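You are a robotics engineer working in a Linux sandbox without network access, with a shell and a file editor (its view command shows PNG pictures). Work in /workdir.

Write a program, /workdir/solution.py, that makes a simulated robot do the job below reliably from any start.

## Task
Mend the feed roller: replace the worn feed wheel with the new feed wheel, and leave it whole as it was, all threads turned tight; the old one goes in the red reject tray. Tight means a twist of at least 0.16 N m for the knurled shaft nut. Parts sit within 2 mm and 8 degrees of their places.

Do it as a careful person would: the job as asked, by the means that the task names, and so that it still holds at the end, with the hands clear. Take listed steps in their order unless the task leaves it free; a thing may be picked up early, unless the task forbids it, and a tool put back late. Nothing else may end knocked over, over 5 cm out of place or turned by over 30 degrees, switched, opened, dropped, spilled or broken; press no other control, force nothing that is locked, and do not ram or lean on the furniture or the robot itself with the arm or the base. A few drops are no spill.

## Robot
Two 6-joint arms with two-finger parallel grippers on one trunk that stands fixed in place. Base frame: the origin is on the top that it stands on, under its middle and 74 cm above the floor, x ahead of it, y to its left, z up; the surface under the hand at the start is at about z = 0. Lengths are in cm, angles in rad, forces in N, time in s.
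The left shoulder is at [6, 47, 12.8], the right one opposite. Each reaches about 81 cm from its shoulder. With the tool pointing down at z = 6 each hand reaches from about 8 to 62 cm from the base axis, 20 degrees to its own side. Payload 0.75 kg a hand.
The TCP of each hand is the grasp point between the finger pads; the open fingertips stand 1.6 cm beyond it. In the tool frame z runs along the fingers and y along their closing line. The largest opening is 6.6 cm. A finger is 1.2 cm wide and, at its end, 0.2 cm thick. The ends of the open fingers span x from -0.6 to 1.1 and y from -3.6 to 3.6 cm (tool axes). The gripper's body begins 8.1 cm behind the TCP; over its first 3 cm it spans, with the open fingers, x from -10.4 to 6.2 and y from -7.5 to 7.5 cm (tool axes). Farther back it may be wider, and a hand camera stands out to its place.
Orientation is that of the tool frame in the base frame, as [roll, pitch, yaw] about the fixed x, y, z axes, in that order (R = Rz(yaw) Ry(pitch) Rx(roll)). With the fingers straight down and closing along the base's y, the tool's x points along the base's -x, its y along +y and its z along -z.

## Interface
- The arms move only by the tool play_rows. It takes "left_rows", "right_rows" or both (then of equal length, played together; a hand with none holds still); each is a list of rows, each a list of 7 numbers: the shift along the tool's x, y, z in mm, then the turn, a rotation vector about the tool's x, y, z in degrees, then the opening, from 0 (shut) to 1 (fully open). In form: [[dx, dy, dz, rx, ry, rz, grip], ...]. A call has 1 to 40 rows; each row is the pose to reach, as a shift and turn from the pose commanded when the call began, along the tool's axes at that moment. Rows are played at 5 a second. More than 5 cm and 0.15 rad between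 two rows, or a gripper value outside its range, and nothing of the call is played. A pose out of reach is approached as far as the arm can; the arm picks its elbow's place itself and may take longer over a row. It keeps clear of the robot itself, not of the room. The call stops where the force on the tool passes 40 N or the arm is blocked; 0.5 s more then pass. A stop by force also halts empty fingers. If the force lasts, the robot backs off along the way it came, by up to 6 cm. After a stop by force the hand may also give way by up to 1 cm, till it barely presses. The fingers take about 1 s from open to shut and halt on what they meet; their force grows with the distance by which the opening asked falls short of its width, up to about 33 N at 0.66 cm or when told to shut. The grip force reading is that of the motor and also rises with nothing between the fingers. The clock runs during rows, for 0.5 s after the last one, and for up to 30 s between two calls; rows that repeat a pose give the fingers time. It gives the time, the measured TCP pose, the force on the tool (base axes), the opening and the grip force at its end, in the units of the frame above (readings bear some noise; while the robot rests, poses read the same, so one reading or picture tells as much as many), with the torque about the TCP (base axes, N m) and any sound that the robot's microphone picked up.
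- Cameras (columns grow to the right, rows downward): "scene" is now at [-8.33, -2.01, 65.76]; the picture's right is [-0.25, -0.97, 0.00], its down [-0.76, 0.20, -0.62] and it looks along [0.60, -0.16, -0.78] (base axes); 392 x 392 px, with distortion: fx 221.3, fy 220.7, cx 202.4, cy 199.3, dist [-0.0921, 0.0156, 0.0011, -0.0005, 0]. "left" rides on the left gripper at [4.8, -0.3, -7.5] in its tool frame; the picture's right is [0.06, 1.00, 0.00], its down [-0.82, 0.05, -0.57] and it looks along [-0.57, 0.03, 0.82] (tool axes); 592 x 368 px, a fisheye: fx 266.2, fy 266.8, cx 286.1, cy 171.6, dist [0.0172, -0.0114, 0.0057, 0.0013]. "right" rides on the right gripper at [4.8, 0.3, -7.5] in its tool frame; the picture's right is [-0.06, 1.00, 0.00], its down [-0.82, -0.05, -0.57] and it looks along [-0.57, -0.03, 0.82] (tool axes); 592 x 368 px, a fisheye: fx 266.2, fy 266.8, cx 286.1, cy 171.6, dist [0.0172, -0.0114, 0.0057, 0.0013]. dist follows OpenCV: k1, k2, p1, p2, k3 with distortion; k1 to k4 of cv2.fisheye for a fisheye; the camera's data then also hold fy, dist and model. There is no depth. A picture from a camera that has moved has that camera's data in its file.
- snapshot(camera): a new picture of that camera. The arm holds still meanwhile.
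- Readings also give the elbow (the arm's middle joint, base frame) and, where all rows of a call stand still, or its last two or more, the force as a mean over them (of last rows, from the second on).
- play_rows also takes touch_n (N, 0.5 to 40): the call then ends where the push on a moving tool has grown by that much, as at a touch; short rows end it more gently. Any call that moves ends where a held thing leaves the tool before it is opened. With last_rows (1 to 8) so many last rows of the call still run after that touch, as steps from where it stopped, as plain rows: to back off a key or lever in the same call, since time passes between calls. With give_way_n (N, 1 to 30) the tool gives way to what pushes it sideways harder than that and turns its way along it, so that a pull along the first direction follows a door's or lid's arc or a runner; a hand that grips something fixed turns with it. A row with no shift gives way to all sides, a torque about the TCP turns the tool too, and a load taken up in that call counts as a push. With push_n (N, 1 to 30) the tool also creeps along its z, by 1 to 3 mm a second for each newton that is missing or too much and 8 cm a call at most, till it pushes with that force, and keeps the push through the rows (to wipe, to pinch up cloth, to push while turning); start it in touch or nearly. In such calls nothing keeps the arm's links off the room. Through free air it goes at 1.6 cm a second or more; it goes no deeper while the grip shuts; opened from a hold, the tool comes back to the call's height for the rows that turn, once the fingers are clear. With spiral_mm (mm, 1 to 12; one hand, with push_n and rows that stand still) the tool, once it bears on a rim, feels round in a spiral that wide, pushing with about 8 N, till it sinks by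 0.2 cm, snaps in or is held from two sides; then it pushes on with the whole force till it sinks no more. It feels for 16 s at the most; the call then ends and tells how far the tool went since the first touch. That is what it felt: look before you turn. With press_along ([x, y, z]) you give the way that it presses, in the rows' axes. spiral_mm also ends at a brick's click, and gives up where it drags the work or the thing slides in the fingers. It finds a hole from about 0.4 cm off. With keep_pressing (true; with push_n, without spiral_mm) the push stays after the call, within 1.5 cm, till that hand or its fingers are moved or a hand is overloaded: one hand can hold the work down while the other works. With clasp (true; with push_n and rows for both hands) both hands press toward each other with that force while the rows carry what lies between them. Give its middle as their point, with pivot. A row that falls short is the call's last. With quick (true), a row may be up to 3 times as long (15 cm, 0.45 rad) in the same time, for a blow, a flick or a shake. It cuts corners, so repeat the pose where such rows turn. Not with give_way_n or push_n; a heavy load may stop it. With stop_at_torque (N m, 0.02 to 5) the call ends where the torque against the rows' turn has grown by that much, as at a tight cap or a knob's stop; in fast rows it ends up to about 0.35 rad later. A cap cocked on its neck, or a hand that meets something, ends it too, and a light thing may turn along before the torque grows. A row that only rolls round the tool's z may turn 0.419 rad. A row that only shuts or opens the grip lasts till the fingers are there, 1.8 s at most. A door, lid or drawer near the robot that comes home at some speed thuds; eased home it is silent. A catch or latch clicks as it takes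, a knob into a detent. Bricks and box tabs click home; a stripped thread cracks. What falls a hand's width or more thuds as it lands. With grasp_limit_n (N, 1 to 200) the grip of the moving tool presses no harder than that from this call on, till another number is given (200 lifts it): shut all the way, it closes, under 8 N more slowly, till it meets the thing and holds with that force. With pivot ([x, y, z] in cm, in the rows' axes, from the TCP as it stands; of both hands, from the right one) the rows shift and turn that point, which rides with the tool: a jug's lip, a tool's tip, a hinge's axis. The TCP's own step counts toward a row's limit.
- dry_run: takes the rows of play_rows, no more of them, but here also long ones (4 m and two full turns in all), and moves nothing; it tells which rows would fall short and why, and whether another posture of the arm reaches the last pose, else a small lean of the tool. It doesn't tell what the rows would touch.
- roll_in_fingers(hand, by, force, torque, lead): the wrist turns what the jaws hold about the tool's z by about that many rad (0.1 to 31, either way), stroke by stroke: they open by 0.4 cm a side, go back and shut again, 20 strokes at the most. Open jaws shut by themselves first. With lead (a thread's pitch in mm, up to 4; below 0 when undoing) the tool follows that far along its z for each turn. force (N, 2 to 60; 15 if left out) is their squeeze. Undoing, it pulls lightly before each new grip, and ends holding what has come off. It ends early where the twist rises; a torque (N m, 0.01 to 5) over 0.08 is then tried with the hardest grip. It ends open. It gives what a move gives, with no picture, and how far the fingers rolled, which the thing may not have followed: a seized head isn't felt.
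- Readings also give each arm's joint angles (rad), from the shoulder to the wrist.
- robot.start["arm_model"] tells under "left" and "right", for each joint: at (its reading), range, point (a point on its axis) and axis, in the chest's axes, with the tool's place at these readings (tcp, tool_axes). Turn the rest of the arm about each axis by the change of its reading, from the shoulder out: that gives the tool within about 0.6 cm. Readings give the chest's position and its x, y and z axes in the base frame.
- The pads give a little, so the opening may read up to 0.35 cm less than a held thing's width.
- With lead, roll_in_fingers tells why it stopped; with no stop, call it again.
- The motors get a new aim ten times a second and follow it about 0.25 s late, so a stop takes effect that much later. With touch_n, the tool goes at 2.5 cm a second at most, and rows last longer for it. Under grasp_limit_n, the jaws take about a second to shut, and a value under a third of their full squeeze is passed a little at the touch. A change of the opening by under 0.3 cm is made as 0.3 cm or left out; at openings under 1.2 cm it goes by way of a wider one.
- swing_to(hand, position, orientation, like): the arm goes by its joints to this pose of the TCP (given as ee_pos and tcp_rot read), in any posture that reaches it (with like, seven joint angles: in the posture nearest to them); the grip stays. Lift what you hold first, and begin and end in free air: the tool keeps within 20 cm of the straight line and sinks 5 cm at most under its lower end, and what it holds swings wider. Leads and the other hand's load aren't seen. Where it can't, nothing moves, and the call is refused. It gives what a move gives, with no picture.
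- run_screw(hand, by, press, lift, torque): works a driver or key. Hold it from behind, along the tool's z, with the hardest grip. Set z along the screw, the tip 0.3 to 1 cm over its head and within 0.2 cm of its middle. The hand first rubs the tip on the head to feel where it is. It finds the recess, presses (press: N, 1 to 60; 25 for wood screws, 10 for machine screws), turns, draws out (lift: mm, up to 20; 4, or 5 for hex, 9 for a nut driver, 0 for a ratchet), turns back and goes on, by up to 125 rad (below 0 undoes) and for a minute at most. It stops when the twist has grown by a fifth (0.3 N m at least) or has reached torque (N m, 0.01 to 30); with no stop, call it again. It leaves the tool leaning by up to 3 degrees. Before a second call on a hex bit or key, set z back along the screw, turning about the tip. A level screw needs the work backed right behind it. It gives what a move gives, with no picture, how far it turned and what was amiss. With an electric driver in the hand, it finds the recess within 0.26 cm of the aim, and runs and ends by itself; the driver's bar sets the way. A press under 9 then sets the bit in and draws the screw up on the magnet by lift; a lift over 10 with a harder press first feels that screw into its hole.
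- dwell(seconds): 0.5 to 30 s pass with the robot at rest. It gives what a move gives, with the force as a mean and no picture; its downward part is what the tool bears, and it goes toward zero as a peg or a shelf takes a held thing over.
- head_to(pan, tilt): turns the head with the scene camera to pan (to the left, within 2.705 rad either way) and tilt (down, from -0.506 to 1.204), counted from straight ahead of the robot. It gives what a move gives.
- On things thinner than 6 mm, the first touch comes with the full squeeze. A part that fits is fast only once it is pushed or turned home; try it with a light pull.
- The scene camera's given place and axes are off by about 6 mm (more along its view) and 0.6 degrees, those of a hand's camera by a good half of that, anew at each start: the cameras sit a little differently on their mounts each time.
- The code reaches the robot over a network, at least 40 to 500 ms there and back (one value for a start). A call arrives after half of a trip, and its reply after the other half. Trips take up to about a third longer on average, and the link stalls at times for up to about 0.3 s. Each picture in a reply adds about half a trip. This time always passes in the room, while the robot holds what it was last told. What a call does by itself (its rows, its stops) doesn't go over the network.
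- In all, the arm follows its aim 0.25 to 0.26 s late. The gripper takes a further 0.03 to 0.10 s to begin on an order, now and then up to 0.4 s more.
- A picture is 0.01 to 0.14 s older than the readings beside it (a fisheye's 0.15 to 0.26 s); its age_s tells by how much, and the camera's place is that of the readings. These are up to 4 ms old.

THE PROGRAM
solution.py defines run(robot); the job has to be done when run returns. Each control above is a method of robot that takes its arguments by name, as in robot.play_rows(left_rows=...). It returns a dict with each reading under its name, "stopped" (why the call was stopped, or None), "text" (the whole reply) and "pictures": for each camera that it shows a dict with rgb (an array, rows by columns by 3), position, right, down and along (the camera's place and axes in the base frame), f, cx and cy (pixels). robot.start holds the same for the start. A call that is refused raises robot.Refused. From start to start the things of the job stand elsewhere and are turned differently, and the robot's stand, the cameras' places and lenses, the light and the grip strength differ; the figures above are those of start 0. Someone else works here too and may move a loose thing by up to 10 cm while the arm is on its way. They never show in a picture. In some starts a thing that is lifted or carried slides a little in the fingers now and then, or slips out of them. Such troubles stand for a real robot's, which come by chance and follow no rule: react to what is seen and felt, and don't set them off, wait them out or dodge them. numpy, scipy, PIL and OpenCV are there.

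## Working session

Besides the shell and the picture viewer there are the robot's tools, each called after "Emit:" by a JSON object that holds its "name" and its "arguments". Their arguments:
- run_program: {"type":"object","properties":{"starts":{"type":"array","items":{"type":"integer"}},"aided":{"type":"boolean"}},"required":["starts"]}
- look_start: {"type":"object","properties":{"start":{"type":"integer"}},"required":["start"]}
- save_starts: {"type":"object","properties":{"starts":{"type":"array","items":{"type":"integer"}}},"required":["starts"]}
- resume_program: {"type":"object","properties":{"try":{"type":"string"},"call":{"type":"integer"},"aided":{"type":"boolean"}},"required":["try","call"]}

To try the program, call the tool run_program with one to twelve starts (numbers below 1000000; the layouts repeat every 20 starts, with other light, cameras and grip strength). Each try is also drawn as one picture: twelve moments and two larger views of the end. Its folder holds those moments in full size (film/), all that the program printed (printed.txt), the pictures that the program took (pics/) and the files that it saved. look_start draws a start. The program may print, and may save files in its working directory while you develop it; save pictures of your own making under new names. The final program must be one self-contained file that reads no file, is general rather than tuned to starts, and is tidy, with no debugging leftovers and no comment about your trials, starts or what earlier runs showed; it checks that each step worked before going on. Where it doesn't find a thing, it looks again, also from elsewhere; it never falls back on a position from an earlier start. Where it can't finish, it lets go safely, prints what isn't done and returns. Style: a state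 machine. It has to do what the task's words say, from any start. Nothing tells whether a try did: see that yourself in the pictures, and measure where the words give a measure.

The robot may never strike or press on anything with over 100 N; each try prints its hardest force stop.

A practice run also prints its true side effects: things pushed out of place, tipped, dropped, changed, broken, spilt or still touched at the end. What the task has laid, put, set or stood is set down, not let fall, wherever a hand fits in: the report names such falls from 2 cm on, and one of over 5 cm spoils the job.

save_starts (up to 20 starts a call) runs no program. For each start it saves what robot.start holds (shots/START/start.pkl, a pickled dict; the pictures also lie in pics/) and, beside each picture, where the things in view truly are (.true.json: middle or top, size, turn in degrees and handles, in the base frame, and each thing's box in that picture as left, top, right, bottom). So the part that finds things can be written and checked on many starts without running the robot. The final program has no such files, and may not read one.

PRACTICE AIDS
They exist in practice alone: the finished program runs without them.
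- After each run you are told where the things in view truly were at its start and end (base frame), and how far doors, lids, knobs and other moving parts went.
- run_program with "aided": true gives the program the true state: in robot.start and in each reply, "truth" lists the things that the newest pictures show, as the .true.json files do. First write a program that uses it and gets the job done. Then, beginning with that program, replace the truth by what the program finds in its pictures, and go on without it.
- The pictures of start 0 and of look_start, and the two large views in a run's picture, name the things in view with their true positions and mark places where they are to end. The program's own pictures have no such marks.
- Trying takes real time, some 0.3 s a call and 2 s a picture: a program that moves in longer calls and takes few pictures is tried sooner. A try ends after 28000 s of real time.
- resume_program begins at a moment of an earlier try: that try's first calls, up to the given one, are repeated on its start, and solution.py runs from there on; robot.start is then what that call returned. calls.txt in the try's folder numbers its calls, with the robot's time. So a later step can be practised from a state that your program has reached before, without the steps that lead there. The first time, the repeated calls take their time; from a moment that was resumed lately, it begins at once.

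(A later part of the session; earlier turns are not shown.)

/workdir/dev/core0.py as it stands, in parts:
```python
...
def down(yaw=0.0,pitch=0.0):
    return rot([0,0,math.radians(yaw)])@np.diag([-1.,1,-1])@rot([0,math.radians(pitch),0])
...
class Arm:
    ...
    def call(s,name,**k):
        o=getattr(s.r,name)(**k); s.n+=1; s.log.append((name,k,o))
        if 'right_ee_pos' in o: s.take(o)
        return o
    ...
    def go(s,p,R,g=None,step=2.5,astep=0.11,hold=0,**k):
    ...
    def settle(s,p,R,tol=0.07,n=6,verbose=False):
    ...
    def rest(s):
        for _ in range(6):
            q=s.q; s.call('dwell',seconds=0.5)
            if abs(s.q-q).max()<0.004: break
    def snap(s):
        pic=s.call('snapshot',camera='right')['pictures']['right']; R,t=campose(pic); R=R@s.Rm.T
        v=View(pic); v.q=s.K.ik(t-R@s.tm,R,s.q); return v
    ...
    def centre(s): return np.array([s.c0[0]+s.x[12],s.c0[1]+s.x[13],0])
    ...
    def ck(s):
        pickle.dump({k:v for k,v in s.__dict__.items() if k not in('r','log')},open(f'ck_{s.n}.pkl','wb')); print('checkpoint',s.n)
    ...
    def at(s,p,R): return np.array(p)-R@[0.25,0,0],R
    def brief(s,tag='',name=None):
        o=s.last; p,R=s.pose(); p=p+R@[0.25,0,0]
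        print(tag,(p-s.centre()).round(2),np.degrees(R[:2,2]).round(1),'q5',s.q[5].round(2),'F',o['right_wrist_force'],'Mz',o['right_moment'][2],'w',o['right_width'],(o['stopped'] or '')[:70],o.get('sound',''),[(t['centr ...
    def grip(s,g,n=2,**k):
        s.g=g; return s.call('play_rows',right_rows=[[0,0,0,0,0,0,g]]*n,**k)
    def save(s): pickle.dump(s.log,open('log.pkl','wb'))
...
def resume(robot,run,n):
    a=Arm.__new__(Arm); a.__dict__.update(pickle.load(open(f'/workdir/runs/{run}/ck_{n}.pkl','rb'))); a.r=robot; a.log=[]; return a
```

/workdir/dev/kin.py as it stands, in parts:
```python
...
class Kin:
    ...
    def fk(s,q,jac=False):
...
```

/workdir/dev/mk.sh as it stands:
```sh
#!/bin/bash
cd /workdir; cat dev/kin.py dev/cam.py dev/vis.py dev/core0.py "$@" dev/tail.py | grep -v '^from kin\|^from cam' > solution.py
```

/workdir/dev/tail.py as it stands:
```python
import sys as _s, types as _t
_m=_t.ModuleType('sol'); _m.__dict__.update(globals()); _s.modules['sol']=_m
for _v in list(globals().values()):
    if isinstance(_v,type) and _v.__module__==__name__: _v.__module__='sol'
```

View /tmp/a.png

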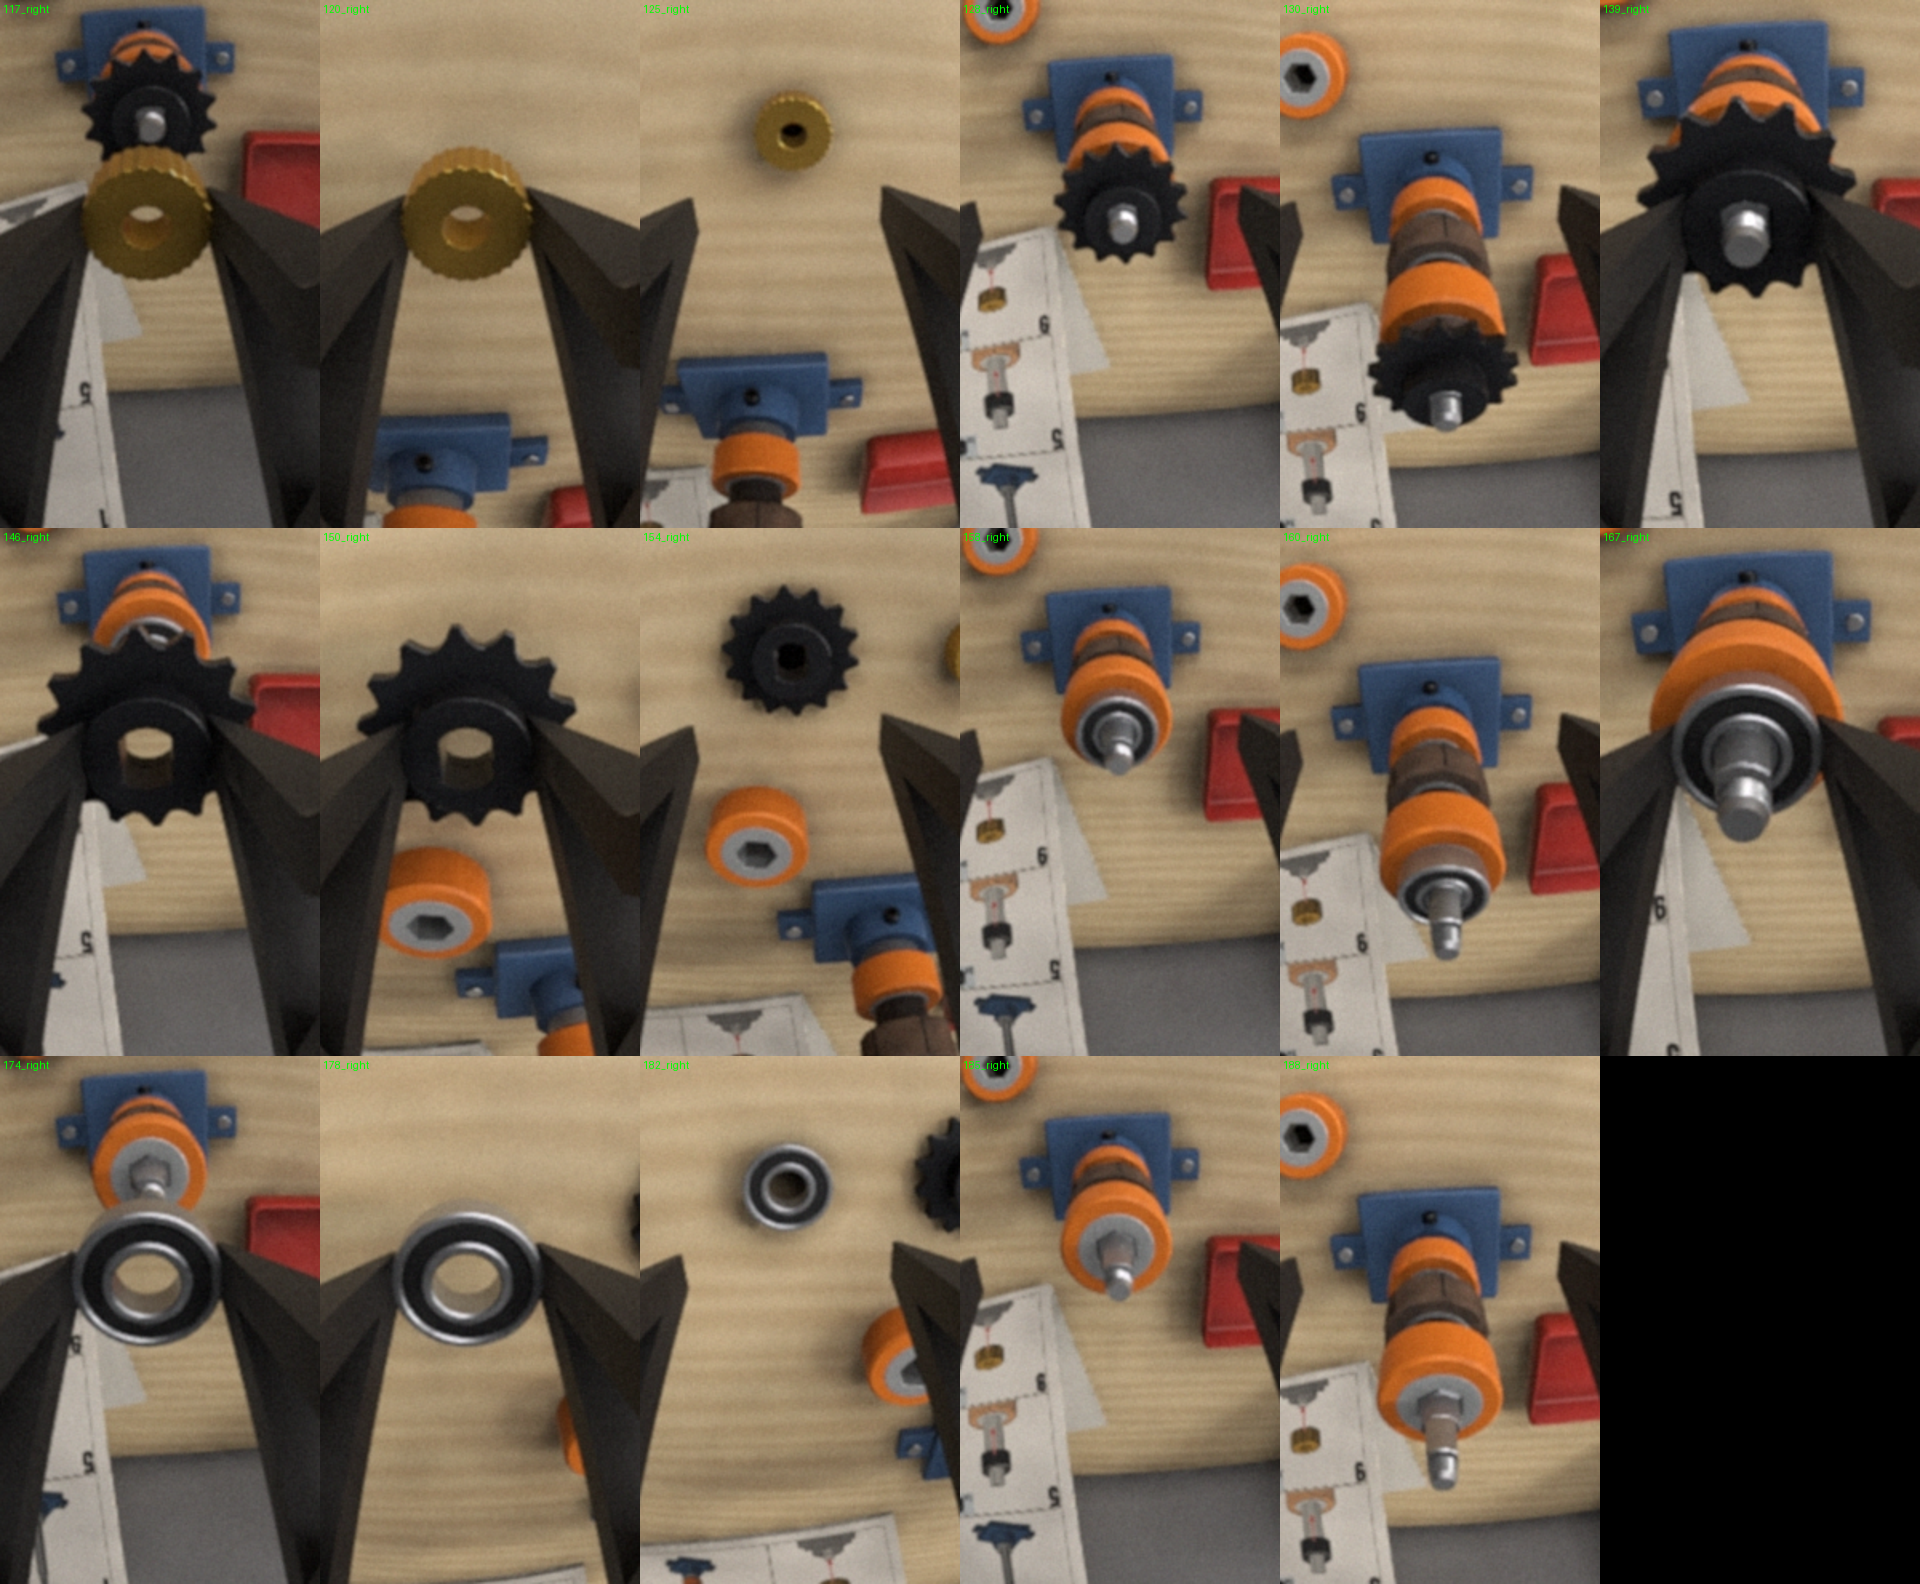

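```bash
cd /workdir; cat > dev/e9.py <<'EOF'
def place(a,xy,z,yaw,name,g):
    a.go(*a.at([xy[0],xy[1],23.5],down(yaw)))
    a.go(*a.at([xy[0],xy[1],z+1.5],down(yaw)),hold=1); a.snap()
    P=a.at([xy[0],xy[1],z-1.0],down(yaw)); a.go(*P,step=0.3,touch_n=4); a.brief('down',name)
    a.grip(g); a.go(*a.at([xy[0],xy[1],8],down(yaw))); a.snap(); a.go(*a.at([xy[0],xy[1],24],down(yaw)),1.0)
def run(robot):
    a=resume(robot,'013_start0',156); c=a.centre()
    try:
        p,R=a.K.fk(a.qd); o=a.call('swing_to',hand='right',position=[float(v) for v in p],orientation=[float(v) for v in Rot.from_matrix(R).as_euler('xyz')]); a.cp,a.cR=p,R; a.qc=a.qd.copy(); print(o['time'],a.rp-p,o['stopped'])
        for N,z,g,xy,zp in [('feed',14.6,1.0,(29,-31),2.2),('spacer',12.7,0.7,(29,-4),1.9),('worn',11.1,1.0,(50.6,-1.0),3.1)]:
            a.go(*a.at(c+[0,0,22],down(0)),g); P=a.at(c+[0,0,z],down(0)); a.go(*P,step=0.7); a.settle(*P,tol=0.15); a.grip(0.0); a.brief('shut'); a.snap()
            for dz in (1.0,3,5,8):
                a.go(*a.at(c+[0,0,z+dz],down(0)),step=0.4); a.brief('lift')
            a.go(*a.at(c+[0,0,23.5],down(0)),step=0.7); a.snap()
            place(a,xy,zp,0,None,g); a.ck()
        for d,z,yaw,pitch in [(3,22.5,0,0),(7,17,0,0),(6,16,0,-35),(6,16,45,-35),(6,16,90,-30)]:
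            u=np.array([math.cos(math.radians(yaw)),math.sin(math.radians(yaw)),0])
            a.go(c-u*(d+1)+[0,0,24],down(yaw,pitch)); a.go(c-u*d+[0,0,z],down(yaw,pitch),hold=2); a.rest(); a.snap(); a.go(c-u*(d+1)+[0,0,24],down(yaw,pitch))
        a.go(c+[-7,0,24],down(0)); a.ck()
    finally:
        a.save()
EOF
dev/mk.sh dev/e9.py
```

```text
(no output)
```

Emit:
{"name": "resume_program", "arguments": {"try": "013_start0", "call": 156, "aided": true}}

```text
start 0: the program ran to its end; ended at 370 s after 94 calls; force stops 0; side effects: none; picture: runs/014_start0/film.png
truly, at the start (base frame, cm): feed wheel middle [39.6, -14.5, 5.6], turned -90.0 degrees; wheel spacer middle [39.6, -14.5, 7.6], turned -90.0 degrees; feed wheel middle [31.3, -21.6, 1.2], turned 110.0 degrees; wheel spacer middle [39.6, -14.5, 11.6], turned -90.0 degrees; feed wheel middle [39.6, -14.5, 13.6], turned -90.0 degrees; ball bearing middle [39.6, -14.5, 15.4], turned -90.0 degrees; chain sprocket middle [39.6, -14.5, 16.8], turned -90.0 degrees; knurled shaft nut middle [39.6, -14.5, 18.3], turned -90.0 degrees; worn feed wheel middle [39.6, -14.5, 9.6], turned -90.0 degrees; red reject tray top [50.6, -0.5, 0.4], turned -90.0 degrees; rail thumb nut middle [28.6, 41.5, 2.7], turned -90.0 degrees; terminal rail middle [34.1, 39.0, 3.1], turned -90.0 degrees; rail thumb nut middle [28.6, 36.5, 2.7], turned -90.0 degrees; housing end plate middle [40.6, 39.0, 3.4], turned -90.0 degrees; cable grommet middle [23.9, 34.0, 2.7], turned -90.0 degrees; housing parts board middle [35.1, 39.0, 1.3], turned -90.0 degrees
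truly, at the end (base frame, cm): feed wheel middle [39.6, -14.5, 5.6], turned -90.0 degrees; wheel spacer middle [39.6, -14.5, 7.6], turned -90.0 degrees; feed wheel middle [31.3, -21.6, 1.2], turned 110.0 degrees; wheel spacer middle [28.7, -3.5, 0.8], turned -90.0 degrees; feed wheel middle [29.2, -30.8, 1.2], turned -89.0 degrees; ball bearing middle [22.6, -27.4, 0.6], turned -90.0 degrees; chain sprocket middle [22.4, -19.4, 0.8], turned -94.0 degrees; knurled shaft nut middle [22.4, -11.4, 0.7], turned -74.0 degrees; worn feed wheel middle [46.5, -4.3, 4.2], turned -94.0 degrees; red reject tray top [51.1, -0.1, 0.4], turned -90.0 degrees; rail thumb nut middle [28.6, 41.5, 2.7], turned -90.0 degrees; terminal rail middle [34.1, 39.0, 3.1], turned -90.0 degrees; rail thumb nut middle [28.6, 36.5, 2.7], turned -90.0 degrees; housing end plate middle [40.6, 39.0, 3.4], turned -90.0 degrees; reject tray middle [51.1, -0.1, 1.5], turned -90.0 degrees; cable grommet middle [23.9, 34.0, 2.7], turned -90.0 degrees
truly, parts that move: housing front flange turns from 0 (shut) to 110 (open) degrees: -0 at the start, -0 to -0 on the way, -0 at the end; housing rear flange turns from 0 (shut) to 110 (open) degrees: -0 at the start, -0 to -0 on the way, -0 at the end
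240.2 [-0.076 -0.046 -0.002] None
shut [-0.17 -0.08 14.32] [-0.5 -0.6] q5 0.78 F [-2.2, -1.1, 0.1] Mz 0.0 w 4.86   []
lift [-0.16 -0.08 15.09] [-0.5 -0.8] q5 0.78 F [-0.8, -0.2, -2.4] Mz -0.04 w 4.86   []
lift [-0.16 -0.05 16.82] [-0.8 -1. ] q5 0.78 F [0.1, -0.7, -3.3] Mz 0.04 w 4.86   []
lift [-0.11  0.01 18.68] [-0.7 -0.8] q5 0.78 F [-1.2, -1.4, -3.0] Mz 0.0 w 4.86   []
lift [-0.11 -0.01 21.76] [-0.8 -1. ] q5 0.78 F [-5.0, -4.0, -3.8] Mz -0.01 w 4.86   []
down [-10.75 -16.26   1.81] [-0.3 -0.3] q5 0.62 F [0.9, 0.8, 3.3] Mz 0.01 w 4.86 stopped in row 8 (right hand): the force on the tool changed by as muc  []
checkpoint 181
shut [-0.03 -0.11 12.65] [-0.2 -0.2] q5 0.79 F [2.9, 2.7, 0.8] Mz 0.01 w 2.88   []
lift [-0.09 -0.12 13.47] [-0.6 -0.5] q5 0.79 F [-0.9, 0.3, -2.0] Mz 0.0 w 2.88   []
lift [-0.04 -0.09 15.19] [-0.9 -0.7] q5 0.79 F [0.6, -0.6, -1.7] Mz -0.02 w 2.88   []
lift [-0.04 -0.07 17.09] [-1.  -0.8] q5 0.79 F [0.0, 0.8, -2.0] Mz 0.0 w 2.88   []
lift [-0.   -0.04 20.39] [-0.8 -0.6] q5 0.79 F [-4.4, -4.5, -2.1] Mz -0.02 w 2.88   []
down [-10.82  10.98   1.83] [-0.2 -0.4] q5 1.1 F [1.3, 1.5, 1.2] Mz 0.01 w 2.88 stopped in row 7 (right hand): the force on the tool changed by as muc  []
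checkpoint 203
shut [ 0.09 -0.07 11.13] [ 0.  -0.2] q5 0.78 F [2.0, 1.9, 1.7] Mz 0.02 w 4.86   []
lift [ 0.06 -0.12 11.85] [-0.5 -0.2] q5 0.77 F [1.6, 2.0, -4.6] Mz 0.03 w 4.86   []
lift [ 0.07 -0.09 13.74] [-0.7 -0.3] q5 0.78 F [2.1, 2.0, -6.0] Mz 0.03 w 4.86   []
lift [ 0.05 -0.13 15.75] [-0.4 -0. ] q5 0.78 F [1.9, 2.1, -5.0] Mz 0.01 w 4.86   []
lift [ 0.03 -0.18 19.15] [-0.4 -0. ] q5 0.78 F [0.3, -0.3, -3.7] Mz -0.05 w 4.86   []
down [ 7.25 10.16  5.74] [1.1 1.2] q5 0.83 F [7.0, 7.2, 7.7] Mz 0.0 w 4.86 stopped in row 2 (right hand): the force on the tool changed by as muc  []
checkpoint 224
checkpoint 250
```

```bash
cd /workdir; ls; ls dev runs; wc -l dev/*.py; cat dev/kin.py dev/cam.py
```

```text
dev
pics
runs
shots
solution.py
start0
dev:
ba1.py
base.py
cam.py
core0.py
e1.py
e2.py
e3.py
e4.py
e5.py
e6.py
e7.py
e8.py
e9.py
kfit.py
kin.py
mk.sh
mont.py
tail.py
vis.py

runs:
002_start0
003_start1
004_start0
004_start12
004_start5
005_start0
006_start0
007_start0
008_start0
009_start0
010_start0
011_start0
012_start0
013_start0
014_start0
   45 dev/ba1.py
   24 dev/base.py
   27 dev/cam.py
  103 dev/core0.py
   14 dev/e1.py
   15 dev/e2.py
   21 dev/e3.py
   14 dev/e4.py
   15 dev/e5.py
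   11 dev/e6.py
   17 dev/e7.py
   32 dev/e8.py
   21 dev/e9.py
   48 dev/kfit.py
   32 dev/kin.py
   16 dev/mont.py
    4 dev/tail.py
  126 dev/vis.py
  585 total
import numpy as np
from scipy.spatial.transform import Rotation as Rot
JI=[0,1,3,4,5,6]
def rot(v):
    a=np.sqrt(v[0]*v[0]+v[1]*v[1]+v[2]*v[2])
    if a<1e-12: return np.eye(3)
    x,y,z=v[0]/a,v[1]/a,v[2]/a; K=np.array([[0,-z,y],[z,0,-x],[-y,x,0]])
    return np.eye(3)+np.sin(a)*K+(1-np.cos(a))*K@K
class Kin:
    def __init__(s,start):
        m=start['arm_model']['right']; c=np.array(start['chest position'])
        s.at=np.array(m['at'])[JI]; s.pt=np.array(m['point'])[JI]+[0,0,12.8]; ax=np.array(m['axis'])[JI]; s.ax=ax/np.linalg.norm(ax,axis=1)[:,None]
        s.tcp=np.array(m['tcp'])+[0,0,12.8]; s.R=Rot.from_matrix(np.array(m['tool_axes']).T).as_matrix()
    def fk(s,q,jac=False):
        R=np.eye(3); t=np.zeros(3); A=[];P=[]
        for i in range(6):
            A.append(R@s.ax[i]); P.append(R@s.pt[i]+t)
            Ri=rot(s.ax[i]*(q[i]-s.at[i])); t=t+R@(s.pt[i]-Ri@s.pt[i]); R=R@Ri
        p=R@s.tcp+t; Rt=R@s.R
        if jac:
            A=np.array(A);P=np.array(P)
            return p,Rt,np.vstack([np.cross(A,p-P).T,A.T]),A,P
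        return p,Rt
    def ik(s,p,R,q):
        q=np.array(q,float)
        for _ in range(30):
            p0,R0,J,_,_=s.fk(q,True)
            e=np.r_[p-p0,Rot.from_matrix(R@R0.T).as_rotvec()]
            dq=np.linalg.solve(J,e); m=np.abs(dq).max()
            q+=dq*min(1,0.4/max(m,1e-9))
            if m<1e-7: break
        return q
import numpy as np, cv2
from scipy.spatial.transform import Rotation as Rot
def project(pic,P,pose=None):
    if pose is None:
        R=np.stack([pic['right'],pic['down'],pic['along']],1); t=np.array(pic['position'])
    else: R,t=pose
    X=(np.asarray(P,float)-t)@R
    return projc(pic,X)
def projc(pic,X):
    k=pic['dist']
    if pic['model']=='fisheye':
        r=np.hypot(X[...,0],X[...,1]); th=np.arctan2(r,X[...,2]); t2=th*th
        d=th*(1+t2*(k[0]+t2*(k[1]+t2*(k[2]+t2*k[3]))))/np.maximum(r,1e-9)
        return np.stack([pic['cx']+pic['f']*d*X[...,0],pic['cy']+pic['fy']*d*X[...,1]],-1)
    x=X[...,0]/X[...,2]; y=X[...,1]/X[...,2]; r2=x*x+y*y
    g=1+r2*(k[0]+r2*(k[1]+r2*k[4]))
    xd=x*g+2*k[2]*x*y+k[3]*(r2+2*x*x); yd=y*g+k[2]*(r2+2*y*y)+2*k[3]*x*y
    return np.stack([pic['cx']+pic['f']*xd,pic['cy']+pic['fy']*yd],-1)
def circle(c,r,z,n=72):
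    a=np.linspace(0,2*np.pi,n+1); return np.stack([c[0]+r*np.cos(a),c[1]+r*np.sin(a),np.full(n+1,z)],1)
def draw(img,uv,S,col=(0,255,0),off=(0,0)):
    cv2.polylines(img,[np.round(((uv-off+0.5)*S-0.5)*16).astype(np.int32)],False,col,1,cv2.LINE_AA,4)
def unproj(pic,uv):
    uv=np.asarray(uv,float); x=(uv[...,0]-pic['cx'])/pic['f']; y=(uv[...,1]-pic['cy'])/pic['fy']; k=pic['dist']; r=np.maximum(np.hypot(x,y),1e-9); th=r.copy()
    for _ in range(6):
        t2=th*th; th=r/(1+t2*(k[0]+t2*(k[1]+t2*(k[2]+t2*k[3]))))
    return np.stack([np.sin(th)*x/r,np.sin(th)*y/r,np.cos(th)],-1)
```

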